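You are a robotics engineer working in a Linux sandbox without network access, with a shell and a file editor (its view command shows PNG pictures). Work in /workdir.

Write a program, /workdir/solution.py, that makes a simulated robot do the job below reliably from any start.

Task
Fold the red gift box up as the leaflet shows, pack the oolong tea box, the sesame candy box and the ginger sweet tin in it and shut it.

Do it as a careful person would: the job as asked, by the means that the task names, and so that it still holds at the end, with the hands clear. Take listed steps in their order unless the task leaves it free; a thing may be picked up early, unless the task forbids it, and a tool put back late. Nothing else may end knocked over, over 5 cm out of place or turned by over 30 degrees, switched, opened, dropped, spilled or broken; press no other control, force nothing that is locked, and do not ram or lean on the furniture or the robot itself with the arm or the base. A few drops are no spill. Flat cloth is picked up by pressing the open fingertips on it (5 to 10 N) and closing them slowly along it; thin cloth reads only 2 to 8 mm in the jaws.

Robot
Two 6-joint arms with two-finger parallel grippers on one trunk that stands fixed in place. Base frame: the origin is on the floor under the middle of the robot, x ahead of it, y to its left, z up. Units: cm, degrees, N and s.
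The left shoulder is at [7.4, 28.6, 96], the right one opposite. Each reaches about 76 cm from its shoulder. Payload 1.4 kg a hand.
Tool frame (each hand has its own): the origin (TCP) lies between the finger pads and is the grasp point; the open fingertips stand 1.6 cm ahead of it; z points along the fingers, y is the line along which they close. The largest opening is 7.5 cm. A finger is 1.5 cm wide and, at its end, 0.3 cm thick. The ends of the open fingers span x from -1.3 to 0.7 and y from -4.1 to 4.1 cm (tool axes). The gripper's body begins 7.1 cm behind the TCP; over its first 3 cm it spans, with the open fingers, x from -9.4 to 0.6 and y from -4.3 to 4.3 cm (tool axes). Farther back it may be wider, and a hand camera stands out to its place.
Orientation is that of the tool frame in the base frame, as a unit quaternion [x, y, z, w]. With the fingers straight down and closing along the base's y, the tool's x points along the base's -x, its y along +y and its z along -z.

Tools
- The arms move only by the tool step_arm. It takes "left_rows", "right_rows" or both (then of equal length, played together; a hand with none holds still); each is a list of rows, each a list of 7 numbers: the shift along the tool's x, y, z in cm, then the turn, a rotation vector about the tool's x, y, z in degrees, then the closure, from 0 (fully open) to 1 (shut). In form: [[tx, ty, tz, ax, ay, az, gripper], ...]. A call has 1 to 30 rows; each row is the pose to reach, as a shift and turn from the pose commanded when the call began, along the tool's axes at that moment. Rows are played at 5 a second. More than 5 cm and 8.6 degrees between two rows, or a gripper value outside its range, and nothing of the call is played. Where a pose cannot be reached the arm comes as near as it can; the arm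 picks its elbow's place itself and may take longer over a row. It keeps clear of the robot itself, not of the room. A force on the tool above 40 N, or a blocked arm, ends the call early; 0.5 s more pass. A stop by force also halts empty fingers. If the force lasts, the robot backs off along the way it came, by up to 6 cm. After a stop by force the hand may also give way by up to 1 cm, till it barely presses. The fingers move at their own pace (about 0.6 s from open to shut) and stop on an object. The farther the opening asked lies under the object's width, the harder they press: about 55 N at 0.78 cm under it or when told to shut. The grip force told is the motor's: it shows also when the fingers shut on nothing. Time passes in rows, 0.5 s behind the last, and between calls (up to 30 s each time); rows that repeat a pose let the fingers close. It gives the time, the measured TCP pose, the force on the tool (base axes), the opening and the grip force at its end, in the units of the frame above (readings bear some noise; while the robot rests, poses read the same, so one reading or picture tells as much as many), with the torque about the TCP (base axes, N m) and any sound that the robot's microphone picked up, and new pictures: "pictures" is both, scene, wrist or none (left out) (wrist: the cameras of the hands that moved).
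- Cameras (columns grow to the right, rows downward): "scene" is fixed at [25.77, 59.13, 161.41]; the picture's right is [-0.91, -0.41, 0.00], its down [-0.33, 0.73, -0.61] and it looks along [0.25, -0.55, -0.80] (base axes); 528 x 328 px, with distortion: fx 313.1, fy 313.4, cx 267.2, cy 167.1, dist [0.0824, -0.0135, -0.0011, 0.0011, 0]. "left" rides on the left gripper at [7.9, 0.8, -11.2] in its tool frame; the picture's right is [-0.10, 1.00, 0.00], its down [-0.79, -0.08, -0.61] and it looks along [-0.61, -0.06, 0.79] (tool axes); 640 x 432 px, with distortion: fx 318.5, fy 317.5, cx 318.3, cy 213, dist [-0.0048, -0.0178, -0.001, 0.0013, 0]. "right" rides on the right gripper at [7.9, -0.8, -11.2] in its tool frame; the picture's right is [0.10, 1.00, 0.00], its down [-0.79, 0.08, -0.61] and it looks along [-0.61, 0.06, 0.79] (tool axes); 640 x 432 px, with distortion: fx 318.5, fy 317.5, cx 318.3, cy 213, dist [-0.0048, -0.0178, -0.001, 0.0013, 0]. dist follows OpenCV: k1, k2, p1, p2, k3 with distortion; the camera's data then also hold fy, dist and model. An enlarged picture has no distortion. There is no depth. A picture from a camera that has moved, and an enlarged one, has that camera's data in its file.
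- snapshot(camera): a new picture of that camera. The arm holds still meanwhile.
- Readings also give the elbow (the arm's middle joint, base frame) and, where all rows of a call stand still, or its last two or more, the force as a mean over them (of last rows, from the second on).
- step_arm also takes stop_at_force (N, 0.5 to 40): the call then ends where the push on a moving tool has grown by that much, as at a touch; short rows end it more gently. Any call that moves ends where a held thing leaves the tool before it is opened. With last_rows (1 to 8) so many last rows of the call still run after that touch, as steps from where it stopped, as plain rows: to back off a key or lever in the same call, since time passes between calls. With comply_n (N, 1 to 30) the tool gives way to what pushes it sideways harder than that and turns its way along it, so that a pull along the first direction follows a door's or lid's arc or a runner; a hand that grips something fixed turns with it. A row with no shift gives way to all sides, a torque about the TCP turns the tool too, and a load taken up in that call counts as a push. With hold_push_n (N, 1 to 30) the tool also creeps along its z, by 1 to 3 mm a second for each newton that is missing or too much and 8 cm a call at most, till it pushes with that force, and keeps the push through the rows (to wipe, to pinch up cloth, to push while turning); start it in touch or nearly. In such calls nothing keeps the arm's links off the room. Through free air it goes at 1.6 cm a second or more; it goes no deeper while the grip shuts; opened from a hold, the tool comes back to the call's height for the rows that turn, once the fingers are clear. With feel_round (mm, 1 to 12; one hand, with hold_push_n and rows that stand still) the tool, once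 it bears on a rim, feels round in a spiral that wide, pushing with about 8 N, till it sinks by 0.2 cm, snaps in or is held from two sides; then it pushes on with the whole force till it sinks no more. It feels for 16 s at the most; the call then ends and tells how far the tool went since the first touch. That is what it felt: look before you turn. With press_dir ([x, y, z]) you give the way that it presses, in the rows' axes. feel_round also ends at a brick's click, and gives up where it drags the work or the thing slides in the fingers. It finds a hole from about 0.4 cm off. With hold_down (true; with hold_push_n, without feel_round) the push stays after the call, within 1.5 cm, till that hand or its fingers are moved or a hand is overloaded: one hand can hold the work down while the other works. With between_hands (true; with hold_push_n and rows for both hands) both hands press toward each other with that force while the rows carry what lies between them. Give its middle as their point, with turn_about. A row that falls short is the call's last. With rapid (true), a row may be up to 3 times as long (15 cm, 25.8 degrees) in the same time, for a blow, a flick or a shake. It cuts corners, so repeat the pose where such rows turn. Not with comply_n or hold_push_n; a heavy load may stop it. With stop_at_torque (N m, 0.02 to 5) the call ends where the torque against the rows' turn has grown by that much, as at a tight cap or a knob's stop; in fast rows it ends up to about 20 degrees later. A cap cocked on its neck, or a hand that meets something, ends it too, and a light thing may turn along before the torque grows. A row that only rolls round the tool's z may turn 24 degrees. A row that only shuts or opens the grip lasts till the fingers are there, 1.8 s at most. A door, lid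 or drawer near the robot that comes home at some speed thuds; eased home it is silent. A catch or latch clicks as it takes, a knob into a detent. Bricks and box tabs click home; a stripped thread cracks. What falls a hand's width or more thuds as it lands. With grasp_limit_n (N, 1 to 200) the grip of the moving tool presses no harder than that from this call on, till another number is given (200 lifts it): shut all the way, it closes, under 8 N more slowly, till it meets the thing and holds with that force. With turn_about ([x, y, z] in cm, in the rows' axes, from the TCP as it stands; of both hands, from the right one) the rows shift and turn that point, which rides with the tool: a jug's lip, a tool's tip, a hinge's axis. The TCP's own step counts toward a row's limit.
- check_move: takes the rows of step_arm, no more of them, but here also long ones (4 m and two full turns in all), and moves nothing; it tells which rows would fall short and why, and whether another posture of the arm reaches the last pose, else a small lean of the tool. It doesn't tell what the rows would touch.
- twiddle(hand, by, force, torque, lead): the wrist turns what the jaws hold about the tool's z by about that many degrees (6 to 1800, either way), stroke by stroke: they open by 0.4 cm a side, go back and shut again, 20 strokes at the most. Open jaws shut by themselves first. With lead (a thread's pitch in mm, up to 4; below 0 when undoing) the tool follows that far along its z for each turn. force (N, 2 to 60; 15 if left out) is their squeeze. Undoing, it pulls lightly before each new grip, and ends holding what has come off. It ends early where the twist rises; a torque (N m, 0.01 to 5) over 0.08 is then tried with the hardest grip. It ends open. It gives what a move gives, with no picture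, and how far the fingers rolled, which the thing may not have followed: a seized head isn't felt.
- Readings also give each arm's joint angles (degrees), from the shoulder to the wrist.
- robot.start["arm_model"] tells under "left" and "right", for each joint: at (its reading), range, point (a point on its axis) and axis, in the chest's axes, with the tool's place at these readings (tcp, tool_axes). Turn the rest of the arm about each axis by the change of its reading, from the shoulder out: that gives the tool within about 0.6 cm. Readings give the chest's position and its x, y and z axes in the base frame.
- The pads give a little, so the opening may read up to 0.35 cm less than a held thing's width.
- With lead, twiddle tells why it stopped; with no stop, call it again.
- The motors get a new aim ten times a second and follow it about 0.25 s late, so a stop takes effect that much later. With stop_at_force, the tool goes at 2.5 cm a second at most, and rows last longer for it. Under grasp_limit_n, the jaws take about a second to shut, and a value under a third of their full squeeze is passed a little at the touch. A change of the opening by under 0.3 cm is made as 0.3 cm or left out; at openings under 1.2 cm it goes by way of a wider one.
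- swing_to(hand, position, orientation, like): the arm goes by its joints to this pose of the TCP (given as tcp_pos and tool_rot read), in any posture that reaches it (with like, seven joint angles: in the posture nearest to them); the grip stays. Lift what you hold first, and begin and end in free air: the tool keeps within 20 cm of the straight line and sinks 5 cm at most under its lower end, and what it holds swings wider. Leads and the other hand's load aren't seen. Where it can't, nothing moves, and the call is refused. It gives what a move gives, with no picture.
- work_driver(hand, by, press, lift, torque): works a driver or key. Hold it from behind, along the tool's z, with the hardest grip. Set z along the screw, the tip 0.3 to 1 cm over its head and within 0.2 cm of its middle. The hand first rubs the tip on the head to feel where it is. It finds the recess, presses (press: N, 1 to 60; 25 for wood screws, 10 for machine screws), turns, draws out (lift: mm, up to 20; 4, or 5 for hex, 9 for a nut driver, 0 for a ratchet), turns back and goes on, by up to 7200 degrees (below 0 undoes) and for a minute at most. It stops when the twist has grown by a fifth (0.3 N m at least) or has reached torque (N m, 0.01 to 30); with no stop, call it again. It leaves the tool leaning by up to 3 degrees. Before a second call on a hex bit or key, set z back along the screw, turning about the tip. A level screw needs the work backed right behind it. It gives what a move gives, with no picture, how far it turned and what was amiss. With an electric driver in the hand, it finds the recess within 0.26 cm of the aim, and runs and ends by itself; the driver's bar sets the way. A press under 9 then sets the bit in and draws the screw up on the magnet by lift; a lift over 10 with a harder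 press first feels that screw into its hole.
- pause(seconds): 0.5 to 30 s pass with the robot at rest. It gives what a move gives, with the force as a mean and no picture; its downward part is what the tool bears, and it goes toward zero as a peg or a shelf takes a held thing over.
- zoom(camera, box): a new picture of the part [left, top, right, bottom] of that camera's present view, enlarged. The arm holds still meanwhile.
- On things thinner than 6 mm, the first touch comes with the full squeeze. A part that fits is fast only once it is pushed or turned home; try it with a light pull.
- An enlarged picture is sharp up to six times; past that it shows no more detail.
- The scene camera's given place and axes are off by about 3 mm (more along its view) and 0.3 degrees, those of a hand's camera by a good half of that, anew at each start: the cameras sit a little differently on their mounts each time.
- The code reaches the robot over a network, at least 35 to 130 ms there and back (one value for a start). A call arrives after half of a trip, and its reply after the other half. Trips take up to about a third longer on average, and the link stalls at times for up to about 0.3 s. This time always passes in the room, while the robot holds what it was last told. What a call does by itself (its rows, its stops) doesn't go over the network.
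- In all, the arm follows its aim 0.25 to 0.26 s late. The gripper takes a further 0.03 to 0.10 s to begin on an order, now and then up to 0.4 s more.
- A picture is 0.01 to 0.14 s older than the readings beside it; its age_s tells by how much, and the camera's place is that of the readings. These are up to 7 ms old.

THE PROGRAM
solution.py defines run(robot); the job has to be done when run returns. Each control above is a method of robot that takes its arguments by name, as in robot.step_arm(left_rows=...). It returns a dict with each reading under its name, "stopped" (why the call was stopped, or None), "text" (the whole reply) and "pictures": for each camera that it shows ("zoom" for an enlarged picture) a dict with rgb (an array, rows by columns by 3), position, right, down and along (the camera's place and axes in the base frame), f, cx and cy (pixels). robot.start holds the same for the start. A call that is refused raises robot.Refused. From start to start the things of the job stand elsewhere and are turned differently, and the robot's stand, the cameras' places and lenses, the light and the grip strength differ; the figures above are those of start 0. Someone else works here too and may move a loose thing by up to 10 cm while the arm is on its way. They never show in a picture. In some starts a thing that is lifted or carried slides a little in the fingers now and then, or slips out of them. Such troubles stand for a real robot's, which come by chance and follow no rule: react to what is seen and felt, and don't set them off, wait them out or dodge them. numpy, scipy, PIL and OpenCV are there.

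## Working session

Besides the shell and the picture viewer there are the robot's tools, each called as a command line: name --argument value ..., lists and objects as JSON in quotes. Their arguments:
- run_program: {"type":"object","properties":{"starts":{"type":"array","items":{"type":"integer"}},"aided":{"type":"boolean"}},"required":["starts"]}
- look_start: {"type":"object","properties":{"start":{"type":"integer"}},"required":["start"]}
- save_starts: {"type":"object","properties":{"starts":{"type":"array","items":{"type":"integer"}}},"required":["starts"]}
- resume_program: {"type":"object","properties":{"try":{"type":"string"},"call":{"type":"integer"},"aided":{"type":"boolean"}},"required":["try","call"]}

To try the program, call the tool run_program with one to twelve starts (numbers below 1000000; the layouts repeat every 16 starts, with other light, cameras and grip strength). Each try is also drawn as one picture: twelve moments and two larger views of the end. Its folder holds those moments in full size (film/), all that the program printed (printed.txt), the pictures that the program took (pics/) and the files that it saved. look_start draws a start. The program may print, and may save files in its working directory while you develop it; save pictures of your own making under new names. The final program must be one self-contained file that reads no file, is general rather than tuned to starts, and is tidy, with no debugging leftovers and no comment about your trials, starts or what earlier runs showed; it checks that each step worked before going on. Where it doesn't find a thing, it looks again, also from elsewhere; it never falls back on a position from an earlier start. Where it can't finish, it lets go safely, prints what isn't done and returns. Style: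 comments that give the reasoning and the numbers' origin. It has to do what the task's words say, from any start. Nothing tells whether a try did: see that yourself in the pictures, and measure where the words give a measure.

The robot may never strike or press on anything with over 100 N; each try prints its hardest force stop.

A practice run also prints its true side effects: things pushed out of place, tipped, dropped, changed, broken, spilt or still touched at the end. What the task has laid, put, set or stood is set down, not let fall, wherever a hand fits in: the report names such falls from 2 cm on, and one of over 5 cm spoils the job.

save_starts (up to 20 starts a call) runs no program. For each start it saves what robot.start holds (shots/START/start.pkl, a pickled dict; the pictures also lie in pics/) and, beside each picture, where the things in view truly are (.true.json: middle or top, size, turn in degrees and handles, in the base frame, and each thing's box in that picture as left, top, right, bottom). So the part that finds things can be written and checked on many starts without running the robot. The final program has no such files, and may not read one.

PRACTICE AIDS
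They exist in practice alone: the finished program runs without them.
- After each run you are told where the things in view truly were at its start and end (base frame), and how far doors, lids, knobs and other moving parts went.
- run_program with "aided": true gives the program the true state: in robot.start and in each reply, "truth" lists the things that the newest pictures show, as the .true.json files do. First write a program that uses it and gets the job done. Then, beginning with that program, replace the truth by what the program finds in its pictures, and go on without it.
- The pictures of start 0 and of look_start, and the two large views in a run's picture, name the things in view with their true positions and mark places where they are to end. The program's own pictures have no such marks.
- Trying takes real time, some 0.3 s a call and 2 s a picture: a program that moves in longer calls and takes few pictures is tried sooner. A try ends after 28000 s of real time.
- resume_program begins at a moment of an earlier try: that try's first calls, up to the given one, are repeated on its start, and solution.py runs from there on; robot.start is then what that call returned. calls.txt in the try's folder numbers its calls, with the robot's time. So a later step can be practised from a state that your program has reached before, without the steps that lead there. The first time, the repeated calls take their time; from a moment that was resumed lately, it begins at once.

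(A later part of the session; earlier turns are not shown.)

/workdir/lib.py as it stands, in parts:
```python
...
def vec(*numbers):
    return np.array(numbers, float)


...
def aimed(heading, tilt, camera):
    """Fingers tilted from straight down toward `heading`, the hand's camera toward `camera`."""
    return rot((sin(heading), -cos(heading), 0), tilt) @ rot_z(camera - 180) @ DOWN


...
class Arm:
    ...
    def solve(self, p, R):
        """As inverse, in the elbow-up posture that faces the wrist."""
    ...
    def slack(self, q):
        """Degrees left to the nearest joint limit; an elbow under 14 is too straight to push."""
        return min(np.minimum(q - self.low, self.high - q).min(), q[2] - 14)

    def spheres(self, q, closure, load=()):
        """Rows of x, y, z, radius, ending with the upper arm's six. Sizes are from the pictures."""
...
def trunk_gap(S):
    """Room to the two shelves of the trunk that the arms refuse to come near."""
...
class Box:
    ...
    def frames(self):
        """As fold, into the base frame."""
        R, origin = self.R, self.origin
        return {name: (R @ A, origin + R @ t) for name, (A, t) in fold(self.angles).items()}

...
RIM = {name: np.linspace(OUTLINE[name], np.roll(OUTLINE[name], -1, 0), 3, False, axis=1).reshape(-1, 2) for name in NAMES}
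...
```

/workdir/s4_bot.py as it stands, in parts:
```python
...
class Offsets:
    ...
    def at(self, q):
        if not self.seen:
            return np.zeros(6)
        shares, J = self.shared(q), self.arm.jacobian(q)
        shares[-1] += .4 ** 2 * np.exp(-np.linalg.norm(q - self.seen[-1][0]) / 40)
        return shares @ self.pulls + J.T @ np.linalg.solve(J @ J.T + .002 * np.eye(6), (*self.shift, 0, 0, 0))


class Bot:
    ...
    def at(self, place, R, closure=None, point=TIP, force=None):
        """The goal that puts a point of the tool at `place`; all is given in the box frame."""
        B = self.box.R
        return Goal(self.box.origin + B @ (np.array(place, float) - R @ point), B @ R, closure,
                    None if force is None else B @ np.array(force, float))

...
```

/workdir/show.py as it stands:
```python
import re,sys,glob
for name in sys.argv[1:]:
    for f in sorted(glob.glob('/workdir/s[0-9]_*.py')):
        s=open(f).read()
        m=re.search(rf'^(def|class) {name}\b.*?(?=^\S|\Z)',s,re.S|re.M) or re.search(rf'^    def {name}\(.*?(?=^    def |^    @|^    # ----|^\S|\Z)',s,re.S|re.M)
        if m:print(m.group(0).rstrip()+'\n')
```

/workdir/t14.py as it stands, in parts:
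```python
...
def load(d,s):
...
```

View /workdir/v.png

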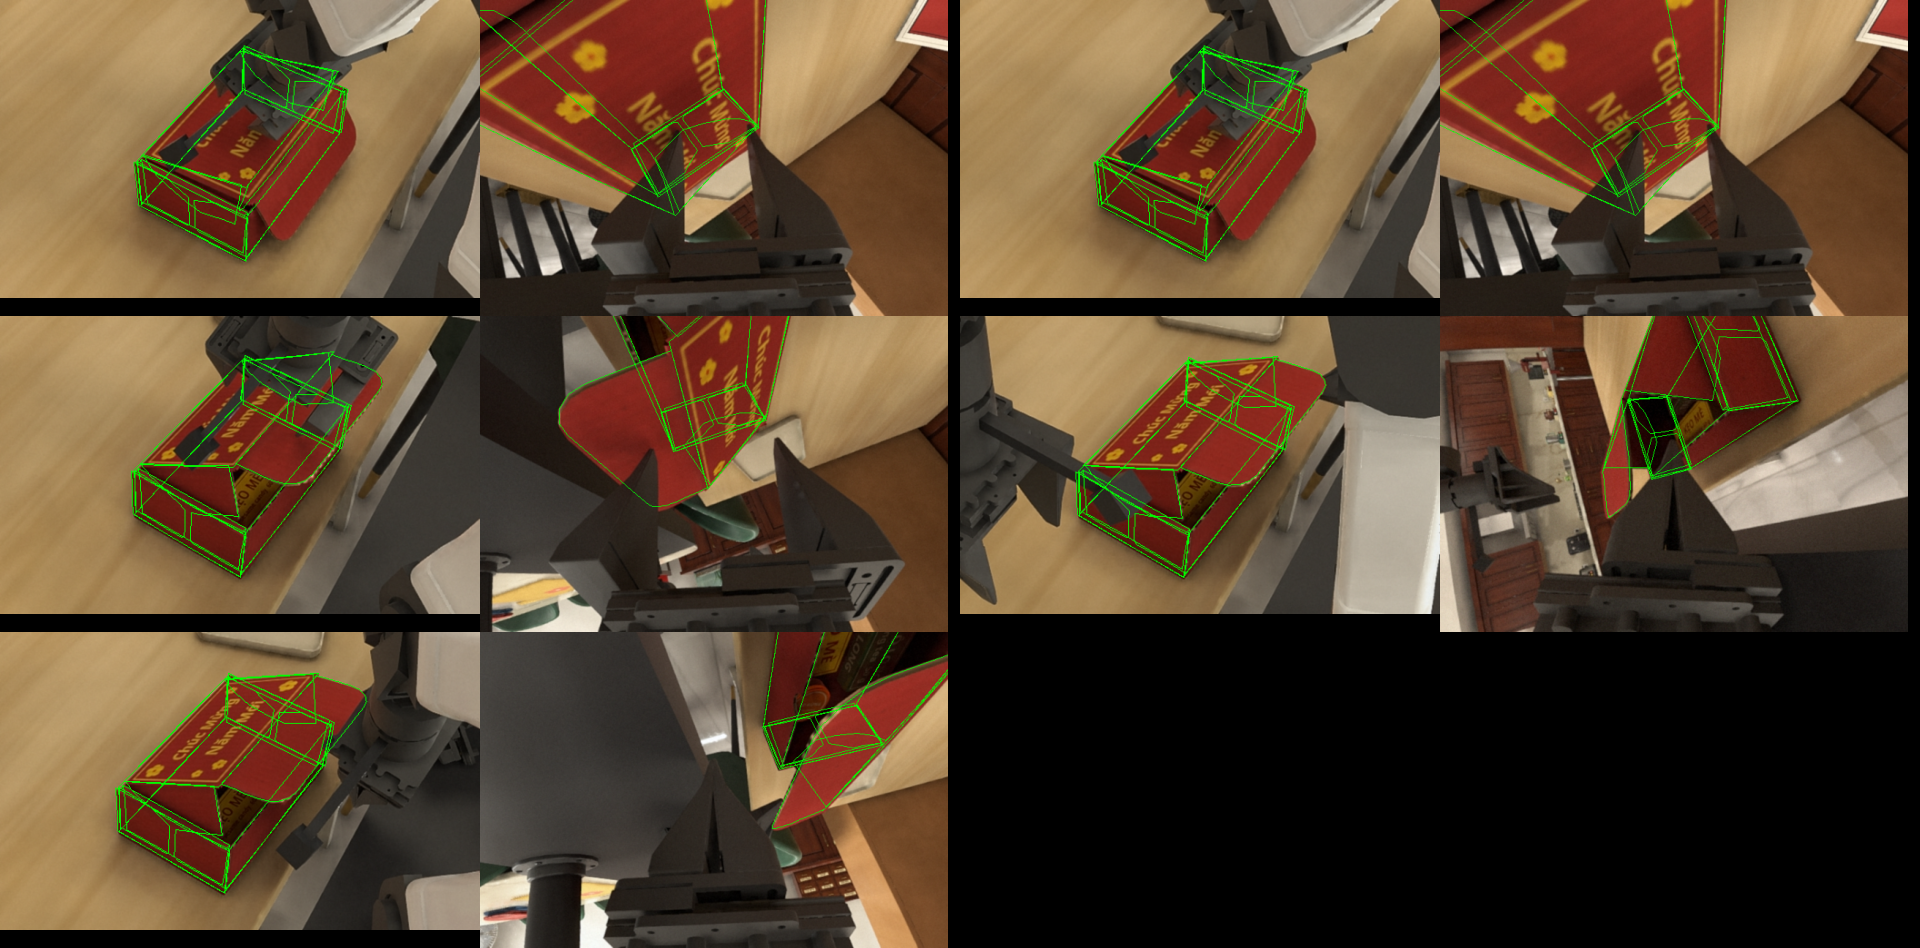

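```bash
cd /workdir && python3 - <<'E'
import glob,re
for f in sorted(glob.glob('runs/089*/log.txt')+glob.glob('runs/091*/log.txt')):
    out='';
    for l in open(f):
        if 'see close_lid' in l:
            m=re.findall(r'(lid|tuckflap)=(\S+)',l);out+='\n   '*('\n' not in out[-3:] and 'hits' in l and out!='' and False)+' | '+' '.join(x[1] for x in m)+' |'
        m=re.search(r'go (close_lid|give_up).*w (\S+) g (\d+)',l)
        if m:out+=' '+(m.group(3) if m.group(1)=='close_lid' else 'GIVEUP')
        if 'go press_lid' in l and not out.endswith('P'):out+=' P'
    print(f[5:17],out[:330])
E
grep -n "close_lid" runs/089_start116/log.txt | cut -c1-150; python3 show.py trunk_gap
```

```text
089_start116  0 | -22(-20) 56(55) | 0 0 0 0 0 0 0 0 0 0 0 0 1 2 2 1 2 3 3 3 2 | 59(58) 112(112) | 2 1 2 0 P
089_start117  0 | -22(-20) 55(54) | 0 0 0 0 0 0 0 0 0 0 1 1 2 3 3 3 2 3 3 2 3 | 58(56) 105(120) | 2 3 4 0 P
089_start118  0 | -23(-22) 55(53) | 0 0 0 0 0 0 0 0 0 0 1 1 1 1 1 1 2 2 3 3 3 | 58(56) 101(116) | 2 3 3 1 P
089_start119  0 | -24(-21) 54(54) | 0 0 0 0 0 0 0 0 0 0 1 1 1 1 0 1 2 3 4 3 3 | 63(57) 101(117) | 2 3 3 0 P
089_start120  0 | -23(-21) 58(57) | 0 0 0 0 0 0 0 0 0 0 0 1 1 0 0 0 1 1 1 2 1 | 56(53) 114(118) | 2 2 3 1 P
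089_start121  0 | -22(-20) 56(55) | 0 0 0 0 0 0 0 0 0 0 0 1 2 0 1 1 1 3 3 3 3 | 62(57) 98(108) | 2 2 2 0 P
089_start122  0 | -21(-20) 55(54) | 0 0 0 0 0 0 0 0 0 0 1 1 1 1 2 2 2 3 3 3 3 | 62(54) 103(124) | 2 3 3 0 P
089_start123  0 | -23(-22) 58(56) | 0 0 0 0 0 0 0 0 0 0 1 1 1 2 2 3 2 2 3 3 3 | 59(56) 114(116) | 3 3 3 0 P
089_start124  0 | -22(-21) 46(46) | 0 0 0 0 0 0 0 0 0 0 1 2 1 2 3 2 2 3 2 3 3 | 60(58) 113(113) | 2 2 2 0 P
089_start125  0 | -25(-23) 55(57) | 0 0 0 0 0 0 0 0 0 0 0 1 2 2 1 0 0 0 0 0 0 | 65(64) 76(76) | GIVEUP GIVEUP GIVEUP GIVEUP 0 | 35(34) 63(63) | 0 0 0 0 0 0 0 0 0 1 0 1 1 0 0 | 64(62) 75(75) | GIVEUP GIVEUP GIVEUP GIVEUP 0 | 36(35) 64(63) | 0 0 0 0 0 0 0 0 0 1 0 0 0 0 0 | 65(63) 69(69) | | 65(63) 69(69) | GIVEUP GIVEUP GIVEUP GIVEUP 0 | 37(36
089_start126  0 | -24(-22) 58(56) | 0 0 0 0 0 0 0 0 0 0 1 1 2 2 2 2 2 2 3 3 2 | 59(57) 115(117) | 2 3 2 1 P
089_start127  0 | -19(-18) 52(51) | 0 0 0 0 0 0 0 0 0 0 0 1 1 2 2 3 3 3 3 2 2 | 63(58) 98(110) | 3 2 2 0 P
091_start129  0 | -23(-20) 58(54) | 0 0 0 0 0 0 0 0 0 0 0 1 1 1 1 1 2 2 1 1 2 | 61(58) 104(104) | GIVEUP GIVEUP GIVEUP GIVEUP
091_start130 
091_start131  0 | -23(-21) 54(56) | 0 0 0 0 0 0 0 0 0 0 0 1 1 1 1 1 1 1 2 3 3 | 57(55) 113(113) | GIVEUP GIVEUP GIVEUP GIVEUP 0 | -13(-11) 56(54) | 0 0 0 0 0 0 0 0 0 1 1 1 0 1 0 1 1 2 0 | 66(58) 97(105) | GIVEUP GIVEUP GIVEUP GIVEUP
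091_start132  0 | -25(-23) 58(57) | 0 0 0 0 0 0 0 0 0 0 1 1 1 1 1 1 1 2 3 3 3 | 61(56) 119(118) | GIVEUP GIVEUP GIVEUP GIVEUP 0 | 25(27) 12(72) | 0 | 25(27) 2(72) | 0 0 0 0 0 0 0 0 1 0 0 0 0 0 1 1 | 63(63) 72(72) | | 63(63) 72(72) | GIVEUP GIVEUP GIVEUP GIVEUP
091_start133 
091_start134 
091_start135  0 | -25(-22) 59(57) | 0 0 0 0 0 0 0 0 0 0 1 1 1 1 2 0 2 3 3 2 2 | 62(57) 102(118) | GIVEUP GIVEUP GIVEUP GIVEUP 0 | -13(-11) 59(57) | 0 0 0 0 0 0 0 0 0 0 1 3 2 1 2 2 2 1 1 | 62(58) 98(106) | 1 1 2 0 P
091_start136  0 | -22(-20) 57(55) | 0 0 0 0 0 0 0 0 0 0 1 1 1 1 0 1 1 3 4 3 3 | 61(58) 98(114) | GIVEUP GIVEUP GIVEUP GIVEUP
091_start137  0 | -24(-22) 59(58) | 0 0 0 0 0 0 0 0 0 0 1 1 2 1 0 1 1 2 3 2 2 | 66(58) 100(114) | GIVEUP GIVEUP GIVEUP GIVEUP
091_start138  0 | -20(-19) 53(52) | 0 0 0 0 0 0 0 0 0 0 1 1 1 0 1 0 1 1 2 2 2 | 57(56) 97(110) | GIVEUP GIVEUP GIVEUP GIVEUP 0 | -11(-10) 53(53) | 0 0 0 0 0 0 0 1 0 1 1 1 1 1 1 1 1 1 2 | 60(56) 98(110) | 0 1 1 0 P
091_start139  0 | -22(-20) 55(54) | 0 0 0 0 0 0 0 0 GIVEUP GIVEUP GIVEUP GIVEUP 0 | -16(-17) 68(68) | 0 0 0 0 0 0 0 0 0 0 1 1 2 1 1 2 2 2 3 2 | 59(58) 114(114) | GIVEUP GIVEUP GIVEUP GIVEUP 0 | -6(-6) 54(54) | 0 0 0 0 0 0 0 0 2 2 2 3 2 2 2 2 2 2 2 | 58(56) 117(118) | 1 2 2 0 P
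091_start140  0 | -22(-20) 50(48) | 0 0 0 0 0 0 0 0 0 0 1 1 1 1 2 1 2 3 2 3 3 | 59(57) 117(114) | GIVEUP GIVEUP GIVEUP GIVEUP 0 | -12(-11) 57(55) | 0 0 0 0 0 0 0 0 0 0 1 2 2 1 2 2 2 2 2 | 60(57) 98(111) | 2 2 2 0 P
710: 876 1376.7     go close_lid:2236 l tip [-0.2 15.2 24.9] goal [ 0.2 14.7 24.7] F [-1.   0.4  1.4] w 7.48 g 0
711: 879 1376.7 see close_lid:2236 [ 41.5  11.1 -91.5] err [-0.  -0.   0.4] lid=-22(-20) tuckflap=56(55) hits [164, 48]
712: 880 1378.4     go close_lid:2240 l tip [-0.1 13.5 23.2] goal [ 0.  13.5 23.4] F [1.3 5.6 2. ] w 7.48 g 0
713: 881 1379.4     go close_lid:2242 l tip [-0.1 12.3 22.8] goal [ 0.  12.7 22.9] F [1.2 5.4 1.7] w 7.45 g 0
714: 882 1380.6     go close_lid:2242 l tip [-0.1 10.8 22. ] goal [-0.  11.8 22.4] F [0.7 2.5 3.3] w 7.45 g 0
715: 883 1381.6     go close_lid:2242 l tip [-0.1 10.5 21.4] goal [-0.  11.1 21.6] F [-0.   1.7  4.6] w 7.45 g 0
716: 884 1382.6     go close_lid:2242 l tip [-0.2 10.5 20.5] goal [-0.  10.1 20.6] F [-0.2  2.1  4.9] w 7.45 g 0
717: 885 1383.5     go close_lid:2242 l tip [-0.3 10.3 19.8] goal [-0.   9.4 19.9] F [-1.4 -4.2  3.6] w 7.45 g 0
718: 886 1384.5     go close_lid:2242 l tip [-0.1  9.8 19.5] goal [-0.   9.  19.4] F [-0.7 -2.5  5.3] w 7.45 g 0
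719: 887 1385.9     go close_lid:2244 l tip [-0.   7.9 19.2] goal [ 0.   7.6 19.3] F [-0.1  1.4  5.8] w 4.70 g 0
720: 888 1386.7     go close_lid:2248 l tip [-0.1  7.7 19.1] goal [-0.   6.8 19. ] F [ 0.3 -0.3  4.6] w 4.40 g 0
721: 889 1387.7     go close_lid:2248 l tip [-0.   6.2 18.8] goal [ 0.   5.9 18.5] F [-1.5  3.9  6.4] w 4.09 g 0
722: 890 1388.6     go close_lid:2248 l tip [-0.1  3.9 17.5] goal [-0.   5.2 18. ] F [-1.3 -6.3  2.1] w 4.12 g 0
723: 891 1389.4     go close_lid:2250 l tip [-0.   3.4 17.2] goal [-0.   4.3 17.6] F [0.5 0.3 3.3] w 4.12 g 0
724: 892 1390.2     go close_lid:2250 l tip [ 0.   3.2 16.9] goal [ 0.   3.2 17. ] F [0.9 2.9 4.7] w 4.12 g 1
725: 893 1391.2     go close_lid:2250 l tip [ 0.1  2.1 16.4] goal [-0.   2.1 16.6] F [-0.1  3.7  4.8] w 4.12 g 2
726: 894 1392.2     go close_lid:2250 l tip [ 0.1  1.1 15.9] goal [-0.   1.2 16.1] F [0.6 4.7 3.2] w 4.12 g 2
727: 895 1393.3     go close_lid:2250 l tip [ 0.1  0.3 15.5] goal [ 0.   0.2 15.5] F [0.4 1.9 2. ] w 4.12 g 1
728: 896 1394.3     go close_lid:2250 l tip [ 0.1 -0.5 15. ] goal [ 0.  -0.6 14.8] F [1.7 2.2 2.2] w 4.12 g 2
729: 897 1395.3     go close_lid:2250 l tip [ 0.1 -1.4 14.2] goal [ 0.  -1.4 14. ] F [0.8 2.  3.2] w 4.17 g 3
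730: 898 1396.3     go close_lid:2250 l tip [ 0.1 -2.1 13.3] goal [-0.  -2.1 13.1] F [0.7 1.4 4. ] w 4.17 g 3
731: 899 1397.4     go close_lid:2250 l tip [ 0.1 -3.2 11.8] goal [ 0.  -2.6 12.2] F [ 0.2 -0.3  4.1] w 4.14 g 3
732: 900 1398.2     go close_lid:2250 l tip [-0.1 -3.5 11. ] goal [ 0.  -3.  11.4] F [ 0.2 -1.7  4.8] w 4.14 g 2
733: 902 1398.2 see close_lid:2252 [ 41.5  11.1 -91.6] err [-0.1 -0.   0.4] lid=59(58) tuckflap=112(112) hits [68, 10]
734: 902 1398.2   learn close_lid:2252 left hits 10 [-0.1 -0.   0.  -0.  -0.1 -0.1]
735: 903 1399.5     go close_lid:2255 l tip [-0.  -3.7 10.3] goal [ 0.  -3.4 10.5] F [0.3 0.1 2.8] w 4.14 g 2
736: 904 1400.3     go close_lid:2255 l tip [-0.1 -3.7  9.8] goal [ 0.  -3.6  9.8] F [-0.6 -1.4  2.4] w 4.12 g 1
737: 905 1401.2     go close_lid:2255 l tip [-0.1 -3.8  9.2] goal [-0.  -3.7  9.3] F [ 0.6 -1.   3.2] w 4.14 g 2
738: 906 1402.8     go close_lid:2257 l tip [-0.3 -5.5  9.1] goal [ 0.  -6.2  9.1] F [-0.2 -1.2  0.8] w 7.48 g 0
def trunk_gap(S):
    """Room to the two shelves of the trunk that the arms refuse to come near."""
    x, y, z, r = S[:-6].T
    gaps = []
    for front, bottom, top, half in ((20.1, 86.8, 88.7, 45.5), (24.6, 82.8, 85.3, 48.4)):
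        apart = [np.maximum(x - front, 0), np.maximum(top - z, z - bottom), np.maximum(abs(y) - half, 0)]
        gaps.append((np.linalg.norm(apart, axis=0) - r).min())
    return min(gaps)
```

```bash
cd /workdir && grep -A26 -m1 "go close_lid" runs/089_start125/log.txt | cut -c1-130;  grep -B6 -A12 -m1 "go close_lid" runs/091_start139/log.txt | cut -c1-130; grep -h "go open_lid" runs/091_start135/log.txt | cut -c1-130 | head -24; grep -h -o "edge [0-9.]*" runs/089*/log.txt runs/091*/log.txt | tr '\n' ' '; python3 show.py aimed descend way_to; sed -n 120,150p dev.py
```

```text
1106 1576.9     go close_lid:2236 l tip [ 0.2 16.1 23.1] goal [ 0.3 16.4 25.5] F [0.  0.  0.8] w 7.51 g 0
1109 1576.9 see close_lid:2236 [ 41.2  11.  -91.4] err [ 0.1 -0.3  0.6] lid=-25(-23) tuckflap=55(57) Lwalltop=89(79) hits [101, 31
1110 1578.4     go close_lid:2240 l tip [ 0.2 14.5 22.1] goal [-0.  14.5 23.2] F [0.9 4.4 2. ] w 7.51 g 0
1111 1579.4     go close_lid:2242 l tip [ 0.1 13.4 21.6] goal [ 0.  13.6 22.7] F [1.4 4.2 2.5] w 7.48 g 0
1112 1580.5     go close_lid:2242 l tip [ 0.1 11.7 21.5] goal [-0.  12.7 22.3] F [1.5 2.7 4.3] w 7.48 g 0
1113 1581.3     go close_lid:2242 l tip [-0.  11.4 21.3] goal [-0.  11.9 21.6] F [-1.1 -4.3  1.1] w 7.48 g 0
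1114 1582.2     go close_lid:2242 l tip [ 0.  11.1 20.7] goal [-0.  10.9 20.6] F [0.3 3.1 6.1] w 7.48 g 0
1115 1583.2     go close_lid:2242 l tip [-0.1 10.7 20.1] goal [ 0.  10.1 20. ] F [ 1.  -0.2  5.6] w 7.48 g 0
1116 1584.0     go close_lid:2242 l tip [-0.1 10.4 19.8] goal [-0.   9.7 19.5] F [-0.5 -1.7  5.6] w 7.48 g 0
1117 1585.6     go close_lid:2244 l tip [ 0.   8.8 19.5] goal [ 0.   8.3 19.4] F [0.2 4.2 8.4] w 4.64 g 0
1118 1586.8     go close_lid:2248 l tip [ 0.   8.8 19.4] goal [ 0.   7.5 19.1] F [-0.   1.   7.4] w 4.32 g 0
1119 1587.8     go close_lid:2248 l tip [ 0.   7.1 19.2] goal [-0.   6.6 18.7] F [0.4 0.8 6.9] w 4.02 g 0
1120 1588.9     go close_lid:2248 l tip [-0.2  4.4 18.2] goal [-0.   5.8 18.2] F [-0.9 -5.4  5.7] w 4.05 g 0
1121 1590.0     go close_lid:2250 l tip [-0.1  2.4 17.3] goal [-0.   4.3 17.6] F [1.3 0.5 7.2] w 4.08 g 1
1122 1590.7     go close_lid:2250 l tip [-0.3  1.8 16.8] goal [-0.   3.2 17. ] F [-0.5 -2.8  8.1] w 4.08 g 2
1123 1591.5     go close_lid:2250 l tip [-0.2  0.8 16.3] goal [ 0.   2.1 16.6] F [ 0.8 -0.2  8.5] w 4.08 g 2
1124 1592.2     go close_lid:2250 l tip [-0.   1.2 15.7] goal [-0.   1.2 16.1] F [0.1 1.1 5.1] w 4.05 g 1
1125 1593.2     go close_lid:2250 l tip [ 0.2  0.9 15.4] goal [ 0.   0.2 15.5] F [1.2 0.9 3.9] w 4.05 g 0
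1126 1594.2     go close_lid:2250 l tip [ 0.1 -0.  14.9] goal [ 0.  -0.6 14.8] F [0.4 0.7 3.6] w 4.05 g 0
1127 1595.2     go close_lid:2250 l tip [ 0.  -1.1 14.1] goal [-0.  -1.4 14. ] F [1.3 2.8 1.7] w 4.02 g 0
1128 1596.1     go close_lid:2250 l tip [ 0.  -2.1 13.2] goal [ 0.  -2.1 13.1] F [1.8 3.6 2.1] w 4.02 g 0
1129 1597.1     go close_lid:2250 l tip [-0.  -2.8 12.3] goal [-0.  -2.6 12.2] F [0.6 1.2 0.3] w 4.02 g 0
1130 1597.9     go close_lid:2250 l tip [-0.  -3.3 11.3] goal [-0.  -3.  11.4] F [0.1 1.1 3. ] w 4.02 g 0
1132 1597.9 see close_lid:2252 [ 43.8  10.8 -91.4] err [-0.  -0.2 -0.3] lid=65(64) tuckflap=76(76) Lwalltop=89(79) Linner=90(100) 
1133 1599.9     go give_up:2232 l tip [-0.3 -4.8 12.5] goal [-0.6 -5.8 11.2] F [ 0.  -0.6  0.1] w 7.51 g 0
1134 1600.9     go give_up:2233 l tip [-0.3 -5.  12.6] goal [-0.5 -5.  12.9] F [1.2 1.4 0.3] w 7.51 g 0
1135 1602.2     go give_up:2233 l tip [-0.3 -5.1 12.6] goal [-0.5 -5.  12.9] F [0.6 0.1 0.4] w 7.51 g 0
 923 1403.9     go release:1411 l tip [-3.4 -6.5  3.9] goal [-3.3 -7.   3.9] F [-1.3  3.8  5.3] w 0.20 g 56
 924 1404.7     go release:1411 l tip [-3.5 -6.7  3.8] goal [-3.3 -7.1  3.9] F [-1.3  1.8  5.9] w 0.20 g 56
 925 1405.5     go release:1413 l tip [-3.4 -6.6  3.9] goal [-3.3 -7.1  3.9] F [-1.3  2.4  1.4] w 0.20 g 56
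 926 1407.2     go release:1414 l tip [-3.4 -7.   3.8] goal [-3.3 -7.1  3.9] F [ 0.1 -0.1 -0.1] w 4.52 g 0
 927 1408.6     go release:1415 l tip [-3.4 -7.8 10.7] goal [-3.3 -7.6 11. ] F [-0.4  1.2 -0.3] w 4.52 g 0
 928 1412.5     go let_go:1422 l tip [-26.5  -9.2  20.2] goal [-26.5  -9.4  20. ] F [ 0.9 -1.7 -2. ] w 4.52 g 0
 929 1417.9     go close_lid:2249 l tip [-0.1 15.5 24.8] goal [-0.6 15.1 23.7] F [-0.   1.3  1.5] w 7.51 g 0
 932 1417.9 see close_lid:2249 [ 40.5  11.1 -91.3] err [ 0.1 -0.3 -0.2] lid=-22(-20) tuckflap=55(54) Lwalltop=89(84) Linner=90(96)
 933 1419.6     go close_lid:2253 l tip [-0.1 13.8 23.2] goal [ 0.  13.6 23.4] F [0.6 3.9 1.9] w 7.51 g 0
 934 1420.6     go close_lid:2255 l tip [-0.1 12.6 22.7] goal [ 0.  12.8 22.9] F [-0.2  2.8  0. ] w 7.51 g 0
 935 1421.8     go close_lid:2255 l tip [-0.1 11.2 22.1] goal [ 0.  11.9 22.4] F [0.2 3.8 3.5] w 7.48 g 0
 936 1422.8     go close_lid:2255 l tip [-0.1 10.7 21.6] goal [-0.  11.2 21.6] F [-0.2 -1.3  2.6] w 7.48 g 0
 937 1423.8     go close_lid:2255 l tip [-0.1 10.5 20.8] goal [ 0.  10.2 20.6] F [0.4 1.4 4.7] w 7.48 g 0
 938 1424.8     go close_lid:2255 l tip [-0.2 10.2 20.2] goal [-0.   9.5 19.9] F [-0.3 -1.4  5.9] w 7.48 g 0
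 939 1425.6     go close_lid:2255 l tip [-0.1 10.1 19.8] goal [ 0.   9.  19.4] F [-0.6  1.2  8.1] w 7.48 g 0
 940 1427.2     go close_lid:2257 l tip [-0.   6.8 17.6] goal [-0.   7.6 19.3] F [-1.  -1.9  2.5] w 4.76 g 0
 941 1428.4     go give_up:2245 l tip [ 0.2  6.4 17.8] goal [-0.   6.8 17.6] F [-1.4 -1.4  0.9] w 7.51 g 0
 942 1429.2     go give_up:2246 l tip [-0.   6.5 18.1] goal [-0.   6.4 18.2] F [-0.1  0.6  1.1] w 7.51 g 0
 943 1430.6     go give_up:2246 l tip [-0.   6.5 18.1] goal [-0.   6.4 18.2] F [-0.5 -0.4  2.1] w 7.51 g 0
1134 1665.4     go open_lid:2306 l tip [-2.  -9.1 14.7] goal [-2.2 -9.2 15. ] F [0.  2.  0.7] w 0.57 g 0
1138 1667.3     go open_lid:2309 l tip [-2.  -5.8 15. ] goal [-2.  -5.4 15.4] F [-0.1 -1.9 -0.8] w 0.00 g 13
1139 1668.3     go open_lid:2309 l tip [-2.  -4.2 16.6] goal [-2.  -3.8 16.9] F [-0.5 -2.5 -1.3] w 0.00 g 12
1140 1669.3     go open_lid:2309 l tip [-2.  -2.4 18.1] goal [-2.  -2.1 18.2] F [ 0.1 -3.1 -0.7] w 0.00 g 12
1141 1670.3     go open_lid:2309 l tip [-2.  -0.5 19.2] goal [-2.  -0.1 19.2] F [-0.5 -3.4 -1.2] w 0.00 g 12
1142 1671.3     go open_lid:2309 l tip [-2.   1.8 20.1] goal [-2.   1.9 19.9] F [0.7 2.1 1.4] w 0.00 g 13
1143 1672.3     go open_lid:2309 l tip [-2.   4.2 20.5] goal [-2.   4.1 20.4] F [-0.6 -5.3 -1.7] w 0.00 g 12
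1144 1673.3     go open_lid:2309 l tip [-2.   6.4 20.6] goal [-2.   6.3 20.6] F [-0.3 -5.7 -1.3] w 0.00 g 12
1145 1674.3     go open_lid:2309 l tip [-2.   8.5 20.5] goal [-2.   8.5 20.4] F [ 0.7 -4.4  0.4] w 0.00 g 12
1146 1675.3     go open_lid:2309 l tip [-2.1 10.7 20. ] goal [-2.  10.7 19.9] F [-0.2 -5.6 -1.2] w 0.00 g 12
1147 1676.2     go open_lid:2309 l tip [-2.1 12.8 19.2] goal [-2.  12.9 19.2] F [ 0.4 -6.7 -0.7] w 0.00 g 13
1149 1704.6     go open_lid:2312 l tip [-2.  -1.2 19.6] goal [-2. -1. 20.] F [-0.2  3.5  0.6] w 0.00 g 13
1153 1709.1     go open_lid:2314 l tip [-25.6 -11.1  20.1] goal [-26.  -11.4  20.1] F [ 1.  -1.9 -1.2] w 0.00 g 12
edge 22.5 edge 22.5 edge 22.5 edge 22.5 edge 22.5 edge 22.5 edge 22.5 edge 22.5 edge 22.5 edge 22.5 edge 21.5 edge 21.5 edge 21.5 edge 21.5 edge 21.5 edge 21.5 edge 21.5 edge 21.5 edge 21.5 edge 21.5 edge 21.5 edge 21.5 edge 21.5 edge 17.5 edge 17.5 edge 17.5 edge 17.5 edge 17.5 edge 17.5 edge 17.5 edge 17.5 edge 21.5 edge 21.5 edge 21.5 edge 21.5 edge 21.5 edge 16.5 edge 16.5 edge 16.5 edge 16.5 edge 16.5 edge 16.5 edge 26.5 edge 26.5 edge 26.5 edge 26.5 edge 26.5 edge 26.5 edge 26.5 edge 26.5 edge 31.5 edge 31.5 edge 31.5 edge 31.5 edge 31.5 edge 21.5 edge 21.5 edge 21.5 edge 21.5 edge 21.5 edge 21.5 edge 21.5 edge 21.5 edge 21.5 edge 21.5 edge 21.5 edge 21.5 edge 21.5 edge 21.5 edge 21.5 edge 16.5 edge 16.5 edge 16.5 edge 16.5 edge 16.5 edge 16.5 edge 16.5 edge 16.5 edge 21.5 edge 21.5 edge 21.5 edge 16.5 edge 16.5 edge 16.5 edge 16.5 edge 16.5 edge 16.5 edge 16.5 edge 16.5 edge 16.5 edge 16.5 edge 16.5 edge 16.5 edge 16.5 edge 16.5 edge 16.5 edge 16.5 edge 21.5 edge 21.5 edge 21.5 edge 21.5 edge 23.5 edge 23.5 edge 23.5 edge 23.5 edge 23.5 edge 23.5 edge 23.5 edge 23.5 edge 23.5 edge 23.5 edge 23.5 edge 21.5 edge 21.5 edge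 21.5 edge 21.5 edge 21.5 edge 22.5 edge 22.5 edge 22.5 edge 22.5 edge 22.5 edge 22.5 edge 22.5 edge 22.5 edge 22.5 edge 22.5 edge 22.5 edge 22.5 edge 22.5 edge 22.5 edge 18.5 edge 18.5 edge 18.5 edge 18.5 edge 18.5 edge 22.5 edge 22.5 edge 22.5 edge 22.5 edge 17.5 edge 17.5 edge 17.5 edge 17.5 edge 17.5 edge 17.5 edge 27.5 edge 27.5 edge 27.5 edge 27.5 edge 27.5 edge 32.5 edge 32.5 edge 32.5 edge 32.5 edge 32.5 edge 32.5 def aimed(heading, tilt, camera):
    """Fingers tilted from straight down toward `heading`, the hand's camera toward `camera`."""
    return rot((sin(heading), -cos(heading), 0), tilt) @ rot_z(camera - 180) @ DOWN

def descend(cost, start, axes, sizes):
    """Pattern search: step along the axes while that lowers the cost, in ever smaller steps."""
    best = np.array(start, float)
    least = cost(best)
    for size in sizes:
        while True:
            trials = [best + k * size * np.array(axis) for axis in axes for k in (1, -1)]
            costs = [cost(trial) for trial in trials]
            if min(costs) >= least:
                break
            least, best = min(costs), trials[np.argmin(costs)]
    return best

def way_to(b, goal, holder_gap=lambda place: 9):
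    """Places by which the box gets to the goal; to turn it may have to draw away from the tray."""
    start = b.box.place

    def gap(place):
        return min(b.clearance(Box(place, b.box.angles)), holder_gap(place))

    def tightest(way):
        legs = zip([start] + way, way)
        return min(gap(p) for a, c in legs for p in np.linspace(a, c, int(np.abs((c - a) / (3, 3, 8)).max()) + 2))

    enough = min(2.5, gap(start), gap(goal)) - .3
    ways = [[goal]]
    for dy in (0, 3, 6, 9, 12):
        for x in (start[0], goal[0], goal[0] + 2, goal[0] - 4):
            y = max(start[1], goal[1]) + dy
            ways.append([vec(x, y, start[2]), vec(x, y, goal[2]), goal])
    gaps = []
    for way in ways:
        gaps.append(tightest(way))
        if gaps[-1] >= enough:
            break
    return ways[np.argmax(gaps)]

    st,MODEL[0],box,g,goal,tr,ck=pickle.load(open(f,'rb'))
    robot.start={**robot.start,**MODEL[0],'pictures':{'scene':st['scene']}};now=dict(robot.start)
    if 'left_tcp_pos' not in now:robot.start.update(robot.r.pause(seconds=.5));robot.start['pictures']={'scene':st['scene']};ck[1]+=1
    _init(b,robot);b.__dict__.update(st);b.box=box and Box(*box);CLOCK[1]=ck[1]
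    for h in END:
        for x in st['seen'][h]:b.offsets[h].add(*x)
    if TRUTH or MODE!='vision':
        for k,v in tr.items():TRUTH.setdefault(k,v)
    if box and 'red gift box' in tr:BIAS[0]=np.clip(b.box.place-true_box(b).place,-1.3,1.3)
    if b.home is None and box:b.home=b.box.place.copy()
    if g:b.grip=Grip.__new__(Grip);b.grip.__dict__.update(g,b=b,box=Box(*g['box']))
    for h,x in goal.items():b.goal[h]=Goal.__new__(Goal);b.goal[h].__dict__.update(x)
Bot.__init__=d_init
_run=run
def run(robot):
    try:_run(Spy(robot))
    except Exception:log(traceback.format_exc()[-900:]);raise
    log('=== END real %.0f'%(time.time()-T0))
```

```bash
cd /workdir && python3 show.py hand_gaps card_gap; sed -n 205,232p s4_bot.py; cat > t34.py <<'E'
from t14 import *
d=sorted(glob.glob('runs/091_start*'))[0]
b=load(d,15);arm=b.arm['right']
res=[]
for heading in (60,75,90,105,120):
 for tilt in (45,54,62):
  for side in (-90,90):
    R=aimed(heading,tilt,heading+side);row=[];cg=9
    for x in (34,36,38,40,44):
        b.box.place=vec(x,11,-92);g=b.at((10.2,-4.8,7.6),R,1,vec(0,0,-.6))
        q,miss=arm.solve(g.p,g.R);S=arm.spheres(q,1);row+=[min(trunk_gap(S),arm.slack(q)/5-2*miss)]
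    for lid,tuck in((10,60),(35,60),(35,75),(58,25),(50,50)):
        b.box.angles.update({'lid':lid,'tuck flap':tuck});fr=b.box.frames()
        P=np.vstack([RIM[n]@fr[n][0][:,:2].T+fr[n][1] for n in('lid','tuck flap','right lid wing')])
        P=np.vstack([P+(np.roll(P,1,0)-P)*t*(np.linalg.norm(np.roll(P,1,0)-P,axis=1)<14)[:,None] for t in np.linspace(0,1,12)])
        cg=min(cg,(np.linalg.norm(S[:,None,:3]-P,axis=2)-S[:,3:]).min())
    print(heading,tilt,side,np.array(row),'card %.1f'%cg,'low %.1f'%(S[:,2]-S[:,3]).min(),q)
E
python3 t34.py
```

```text
def hand_gaps(b, goal, frames):
    """How well the right hand fits at a goal: its reach, and its room to the box, the trunk, the
    things on the table and the furniture."""
    q, miss = b.arm['right'].solve(goal.p, goal.R)
    S = b.arm['right'].spheres(q, goal.closure)
    return [b.arm['right'].slack(q) / 5 - 4 * miss, panel_gap(frames, S) + .5, 1.5 * trunk_gap(S),
            (S[20:, 2] - S[20:, 3]).min() - TABLE - 2.6, furniture_gap(b.edge, S)]

    def room(self, hand, q, closure, frames, other):
        """The least gap between an arm at joint angles q and everything else."""
        S = self.arm[hand].spheres(q, closure, self.load[hand])
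        gaps = [panel_gap(frames, S), sphere_gap(S, other) - .5, trunk_gap(S) + 1.5,
                (S[:, 2] - S[:, 3]).min() - TABLE - .3, q[2] / 6 - 1.5]
        return min(gaps if self.tray is None else gaps + [tray_gap(self.tray, S), furniture_gap(self.edge, S)])

    def ends(self, hand, goal):
        """Joint angles of the present command and of the command for the goal."""
        self.relax(hand)
        arm = self.arm[hand]
        start = arm.inverse(*self.command[hand], self.joints(hand))[0]
        return start, np.clip(arm.solve(*self.aim(hand, goal))[0], arm.low + 1, arm.high - 1)

    def route(self, hand, postures, closure):
        """Raw goals along straight lines in joint space."""
        return [Goal(*self.arm[hand].pose(q), closure, raw=True) for q in sweep(postures)]

    def travel(self, hand, goal, wanted=2.5):
        """Go to a goal through free air, on a way that keeps `wanted` cm off everything known."""
        arm, mate = self.arm[hand], OTHER[hand]
        closure = self.closure[hand] if goal.closure is None else goal.closure
        frames = self.box.frames() if self.box else {}
        commanded = self.arm[mate].inverse(*self.command[mate], self.joints(mate))[0]
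        other = np.vstack([self.arm[mate].spheres(q, self.closure[mate]) for q in (self.joints(mate), commanded)])
        start, end = self.ends(hand, goal)
        offset = (self.offsets[hand].at(start) + self.offsets[hand].at(end)) / 2

60 45 -90 [-0.2  0.1  1.8  3.6  6.6] card -2.0 low 79.7 [ 57.9  58.8  66.6  54.4 135.   -0.2]
60 45 90 [-29.5 -32.3 -35.  -37.6 -42.4] card 1.4 low 78.1 [ 56.2  36.3 106.6  35.1 135.  118. ]
60 54 -90 [0.  0.6 0.7 1.9 5. ] card -2.2 low 79.9 [ 59.8  61.7  65.6  55.2 144.    3.1]
60 54 90 [-24.5 -27.6 -30.7 -33.8 -39.9] card 1.1 low 79.0 [  61.6   44.   104.    37.1  144.  -118. ]
60 62 -90 [-1.1 -0.8 -0.8  0.4  3.5] card -2.0 low 80.1 [ 61.2  65.3  63.2  57.6 151.8   6.8]
60 62 90 [-18.7 -22.1 -25.7 -29.3 -36.6] card 1.5 low 78.1 [  62.9   48.2  101.4   40.   151.7 -118. ]
75 45 -90 [-0.2 -0.2  1.1  2.9  6.8] card -2.6 low 79.7 [ 58.8  48.6  87.1  30.6 133.3 -19.7]
75 45 90 [-39.7 -36.6 -33.8 -31.1 -26.2] card 0.7 low 78.1 [ 54.6  32.  117.7  12.7 132.1 118. ]
75 54 -90 [-0.9  0.2  1.1  2.6  5.2] card -1.6 low 79.9 [ 60.9  49.8  90.1  23.9 142.3 -20.1]
75 54 90 [-41.6 -38.6 -35.1 -31.7 -25.8] card 1.4 low 78.1 [ 57.2  34.2 120.6   4.5 141.1 118. ]
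75 62 -90 [-1.7 -1.  -0.7  0.3  2.9] card -0.3 low 80.1 [ 62.4  51.6  92.4  16.9 150.2 -21.8]
75 62 90 [-38.3 -40.4 -35.9 -31.7 -24.4] card 1.5 low 78.2 [ 59.2  37.1 122.7  -4.3 149.  118. ]
90 45 -90 [-0.3 -0.2  0.8  2.6  6.4] card -1.9 low 79.7 [ 58.8  41.  103.1   9.9 128.1 -38.3]
90 45 90 [-23.3 -20.4 -17.7 -15.3 -11.1] card 0.0 low 78.9 [ 51.4  29.  126.3  -6.2 124.6 118. ]
90 54 -90 [-1.  -0.7  0.6  1.6  3.9] card -0.6 low 79.9 [ 60.8  42.1 108.1  -2.4 136.  -41.2]
90 54 90 [-23.  -19.6 -16.5 -13.7  -9.1] card 0.4 low 79.1 [ 53.7  31.5 131.2 -20.5 132.  118. ]
90 62 -90 [-1.7 -1.7 -1.  -0.6  1.5] card -0.5 low 80.1 [ 62.3  44.3 111.9 -15.5 142.7 -45.8]
90 62 90 [-21.6 -17.5 -14.  -10.9  -6. ] card 0.5 low 79.6 [ 55.5  35.7 134.5 -35.4 138.1 118. ]
105 45 -90 [-1.1 -0.2 -0.2  1.1  4.9] card -1.3 low 79.7 [ 57.5  35.5 115.5  -6.5 119.7 -55.2]
105 45 90 [-7.9 -5.5 -3.3 -1.3  0.5] card 0.2 low 79.7 [ 46.7  27.4 131.9 -19.1 113.1 115.2]
105 54 -90 [-1.4 -0.9 -0.1  1.2  3.5] card -1.1 low 79.9 [ 59.3  37.2 121.3 -22.1 125.8 -58.4]
105 54 90 [-6.2 -3.6 -1.4  0.2  1.1] card 0.2 low 79.9 [ 48.3  30.6 137.7 -36.6 117.9 112.6]
105 62 -90 [-1.7 -1.7 -1.3 -0.9  1. ] card -0.3 low 80.1 [ 60.6  40.7 125.3 -37.6 130.7 -62.8]
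105 62 90 [-3.4 -1.3 -0.9  0.2  1.8] card 0.2 low 80.1 [ 49.6  35.9 141.2 -53.6 121.7 109.2]
120 45 -90 [-1.3 -0.2 -0.2  0.1  3.5] card -1.4 low 79.7 [ 54.9  31.6 124.7 -18.  108.7 -70.3]
120 45 90 [-0.2  0.   1.   2.3  3.7] card -0.1 low 79.7 [ 41.2  27.5 133.4 -25.1  99.3  99.4]
120 54 -90 [-1.4 -0.9 -0.2  0.9  3.6] card -0.7 low 79.9 [ 56.1  34.1 130.9 -35.5 112.4 -72.6]
120 54 90 [-0.7 -0.7 -0.7  0.6  3.5] card -0.1 low 79.9 [ 41.8  30.9 139.5 -43.7 101.2  98.2]
120 62 -90 [-1.7 -1.7 -1.4 -0.9  1.2] card -0.1 low 80.1 [ 57.1  38.6 134.7 -52.  115.4 -75.4]
120 62 90 [-1.3 -0.8  0.3  0.9  2. ] card -0.0 low 80.1 [ 42.4  36.6 143.2 -61.1 102.7  96.9]
```

```bash
cd /workdir && sed -i 's/for heading in (60,75,90,105,120)/for heading in (75,90,105,120)/; s/for tilt in (45,54,62)/for tilt in (35,45,54)/; s/for side in (-90,90)/for side in (-60,-30,0,30)/' t34.py && python3 t34.py
```

```text
75 35 -60 [-0.2 -0.2  0.8  2.6  6.3] card -2.5 low 79.6 [ 58.2  47.8  86.9  35.2 123.7 -47.9]
75 35 -30 [-1.   0.   0.2  1.7  4.4] card -0.6 low 79.7 [ 59.4  45.6  93.6  31.4 123.9 -76.5]
75 35 0 [-1.1 -0.5  0.1  1.3  2.3] card -0.5 low 79.3 [  59.3   42.1  101.2   27.3  123.9 -106.6]
75 35 30 [ -2.1  -4.8  -7.4  -9.8 -14.2] card 0.2 low 79.4 [  58.1   38.2  108.1   23.6  123.7 -118. ]
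75 45 -60 [-1.  -0.2  0.9  2.2  5.1] card -0.9 low 79.8 [ 60.6  49.1  90.2  28.6 133.7 -47.3]
75 45 -30 [-2.  -1.9 -0.4  0.4  3.3] card -0.5 low 78.2 [ 61.6  47.7  96.2  25.  133.9 -75.9]
75 45 0 [-1.6 -1.6 -1.  -0.5  2.3] card -0.4 low 77.7 [  61.6   44.7  103.6   20.6  133.9 -105.9]
75 45 30 [ -2.   -2.5  -5.6  -8.5 -13.8] card 0.8 low 77.9 [  60.6   40.9  110.5   16.6  133.7 -118. ]
75 54 -60 [-1.4 -1.1 -0.8  0.4  2.9] card -0.3 low 78.5 [ 62.4  51.1  92.4  22.2 142.7 -47.7]
75 54 -30 [-1.9 -2.1 -1.9 -1.3  1.1] card -0.4 low 76.9 [ 63.2  50.4  97.9  18.6 142.9 -76.3]
75 54 0 [-1.4 -1.7 -2.1 -1.4 -0. ] card -0.2 low 76.4 [  63.2   47.8  105.    14.   142.9 -106.4]
75 54 30 [ -1.9  -2.1  -4.1  -7.7 -14.1] card 0.9 low 76.6 [  62.3   44.2  112.     9.6  142.7 -118. ]
90 35 -60 [-0.9 -0.2  0.2  1.3  4.6] card -1.4 low 79.6 [ 58.   40.6 101.3  18.8 119.8 -65.2]
90 35 -30 [-1.4 -0.2  0.1  1.3  3.7] card -0.4 low 79.7 [ 58.5  38.5 107.9  14.5 119.9 -94.7]
90 35 0 [-1.1 -0.6  0.2 -1.2 -5.5] card -0.1 low 79.2 [  57.5   35.7  114.5   10.3  119.6 -118. ]
90 35 30 [-16.2 -18.9 -21.4 -23.8 -28. ] card 0.8 low 79.0 [  56.1   32.8  120.7    6.2  119.2 -118. ]
90 45 -60 [-1.  -0.9  0.3  1.5  4.3] card -1.0 low 79.8 [ 60.3  41.4 106.9   6.7 128.8 -66.6]
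90 45 -30 [-2.  -2.  -1.3 -0.1  2.7] card -0.3 low 78.2 [ 60.7  40.3 112.8   2.2 128.9 -96.1]
90 45 0 [-1.6 -1.6 -1.3 -1.7 -6.6] card 0.3 low 77.6 [  59.8   38.1  119.2   -2.6  128.5 -118. ]
90 45 30 [-15.5 -18.7 -21.6 -24.3 -29. ] card 1.6 low 77.3 [  58.5   35.9  125.2   -7.3  128.  -118. ]
90 54 -60 [-1.4 -1.4 -0.9 -0.6  1.7] card -0.5 low 78.5 [ 62.   43.5 111.1  -5.6 136.7 -69.6]
90 54 -30 [-1.9 -1.9 -1.9 -1.9  0.1] card -0.2 low 76.9 [ 62.3  43.4 116.3 -10.5 136.8 -99.4]
90 54 0 [-1.4 -1.4 -1.4 -3.5 -8.9] card 0.7 low 76.2 [  61.4   41.9  122.3  -15.9  136.3 -118. ]
90 54 30 [-15.7 -19.5 -22.9 -26.  -31.3] card 2.5 low 75.7 [  60.2   40.6  128.1  -21.3  135.8 -118. ]
105 35 -60 [-1.5 -0.2 -0.1  0.7  3.5] card -1.3 low 79.6 [ 56.6  35.  112.9   5.2 113.3 -82.1]
105 35 -30 [-1.4 -0.5  0.2  0.5  1.1] card -0.7 low 79.7 [  56.2   33.3  119.1    0.6  113.1 -112.5]
105 35 0 [ -7.5 -10.1 -12.5 -14.7 -18.5] card 0.5 low 79.0 [  54.7   31.4  124.9   -3.8  112.4 -118. ]
105 35 30 [-30.2 -32.8 -35.1 -37.2 -41. ] card 2.7 low 78.4 [  53.1   29.8  130.5   -8.4  111.8 -118. ]
105 45 -60 [-1.  -1.  -0.3  1.1  3.7] card -0.8 low 79.8 [ 58.6  36.  119.9 -10.9 120.3 -84.2]
105 45 -30 [-2.  -2.  -1.5 -0.2  0.7] card -0.1 low 78.2 [  58.1   35.5  125.4  -16.1  120.  -114.7]
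105 45 0 [ -8.3 -11.1 -13.7 -16.  -20. ] card 1.4 low 77.4 [  56.6   34.7  130.7  -21.3  119.2 -118. ]
105 45 30 [-31.  -33.8 -36.3 -38.5 -42.5] card 3.6 low 76.6 [  55.1   34.5  135.8  -26.9  118.4 -118. ]
105 54 -60 [-1.4 -1.4 -1.2 -0.9  1.3] card -0.2 low 78.5 [ 60.1  39.  124.7 -26.9 126.4 -87.7]
105 54 -30 [-1.9 -1.9 -1.9 -1.9 -0.2] card -0.1 low 76.9 [  59.5   39.8  129.4  -32.7  125.9 -118. ]
105 54 0 [-10.4 -13.4 -16.1 -18.5 -22.5] card 1.9 low 75.9 [  58.    40.4  134.1  -38.6  125.  -118. ]
105 54 30 [-33.  -36.  -38.6 -40.9 -40.8] card 2.7 low 76.4 [ 51.6  38.  141.7 -47.  120.3 118. ]
120 35 -60 [-1.6 -0.2  0.   0.2  3. ] card -0.7 low 79.6 [ 53.8  30.8 121.6  -4.7 104.5 -98.4]
120 35 -30 [-1.4 -0.5 -2.7 -4.7 -8.2] card 0.0 low 79.3 [  52.5   29.7  127.1   -9.3  103.8 -118. ]
120 35 0 [-20.9 -23.2 -25.3 -27.3 -30.7] card 2.4 low 78.4 [  50.8   29.   132.2  -14.   102.9 -118. ]
120 35 30 [-40.8 -38.7 -36.8 -35.1 -32.1] card 2.2 low 77.7 [ 43.6  27.1 133.8 -15.   98.8 118. ]
120 45 -60 [-1.  -1.  -0.3  0.5  3.5] card -0.1 low 79.8 [  55.2   32.4  129.3  -23.3  108.9 -100. ]
120 45 -30 [-2.  -2.  -4.  -6.  -9.4] card 0.5 low 78.3 [  53.8   32.8  134.   -28.8  107.9 -118. ]
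120 45 0 [-22.1 -24.4 -26.6 -28.5 -31.8] card 2.8 low 77.2 [  52.1   33.7  138.4  -34.5  106.8 -118. ]
120 45 30 [-39.8 -37.7 -35.9 -34.2 -31.3] card 2.0 low 77.5 [ 44.5  31.4 140.4 -35.7 101.6 118. ]
120 54 -60 [-1.4 -1.4 -1.1 -0.8  1.7] card -0.1 low 78.5 [  56.3   36.5  134.4  -41.4  112.5 -102.5]
120 54 -30 [ -1.9  -4.   -6.1  -7.9 -11.1] card 0.6 low 76.9 [  54.8   38.6  138.   -47.5  111.4 -118. ]
120 54 0 [-24.2 -26.5 -28.5 -30.3 -33.3] card 2.8 low 75.6 [  53.    41.2  141.3  -53.8  110.1 -118. ]
120 54 30 [-38.1 -36.2 -34.4 -32.9 -30.3] card 1.8 low 77.1 [ 45.3  38.5 143.9 -55.2 103.9 118. ]
```

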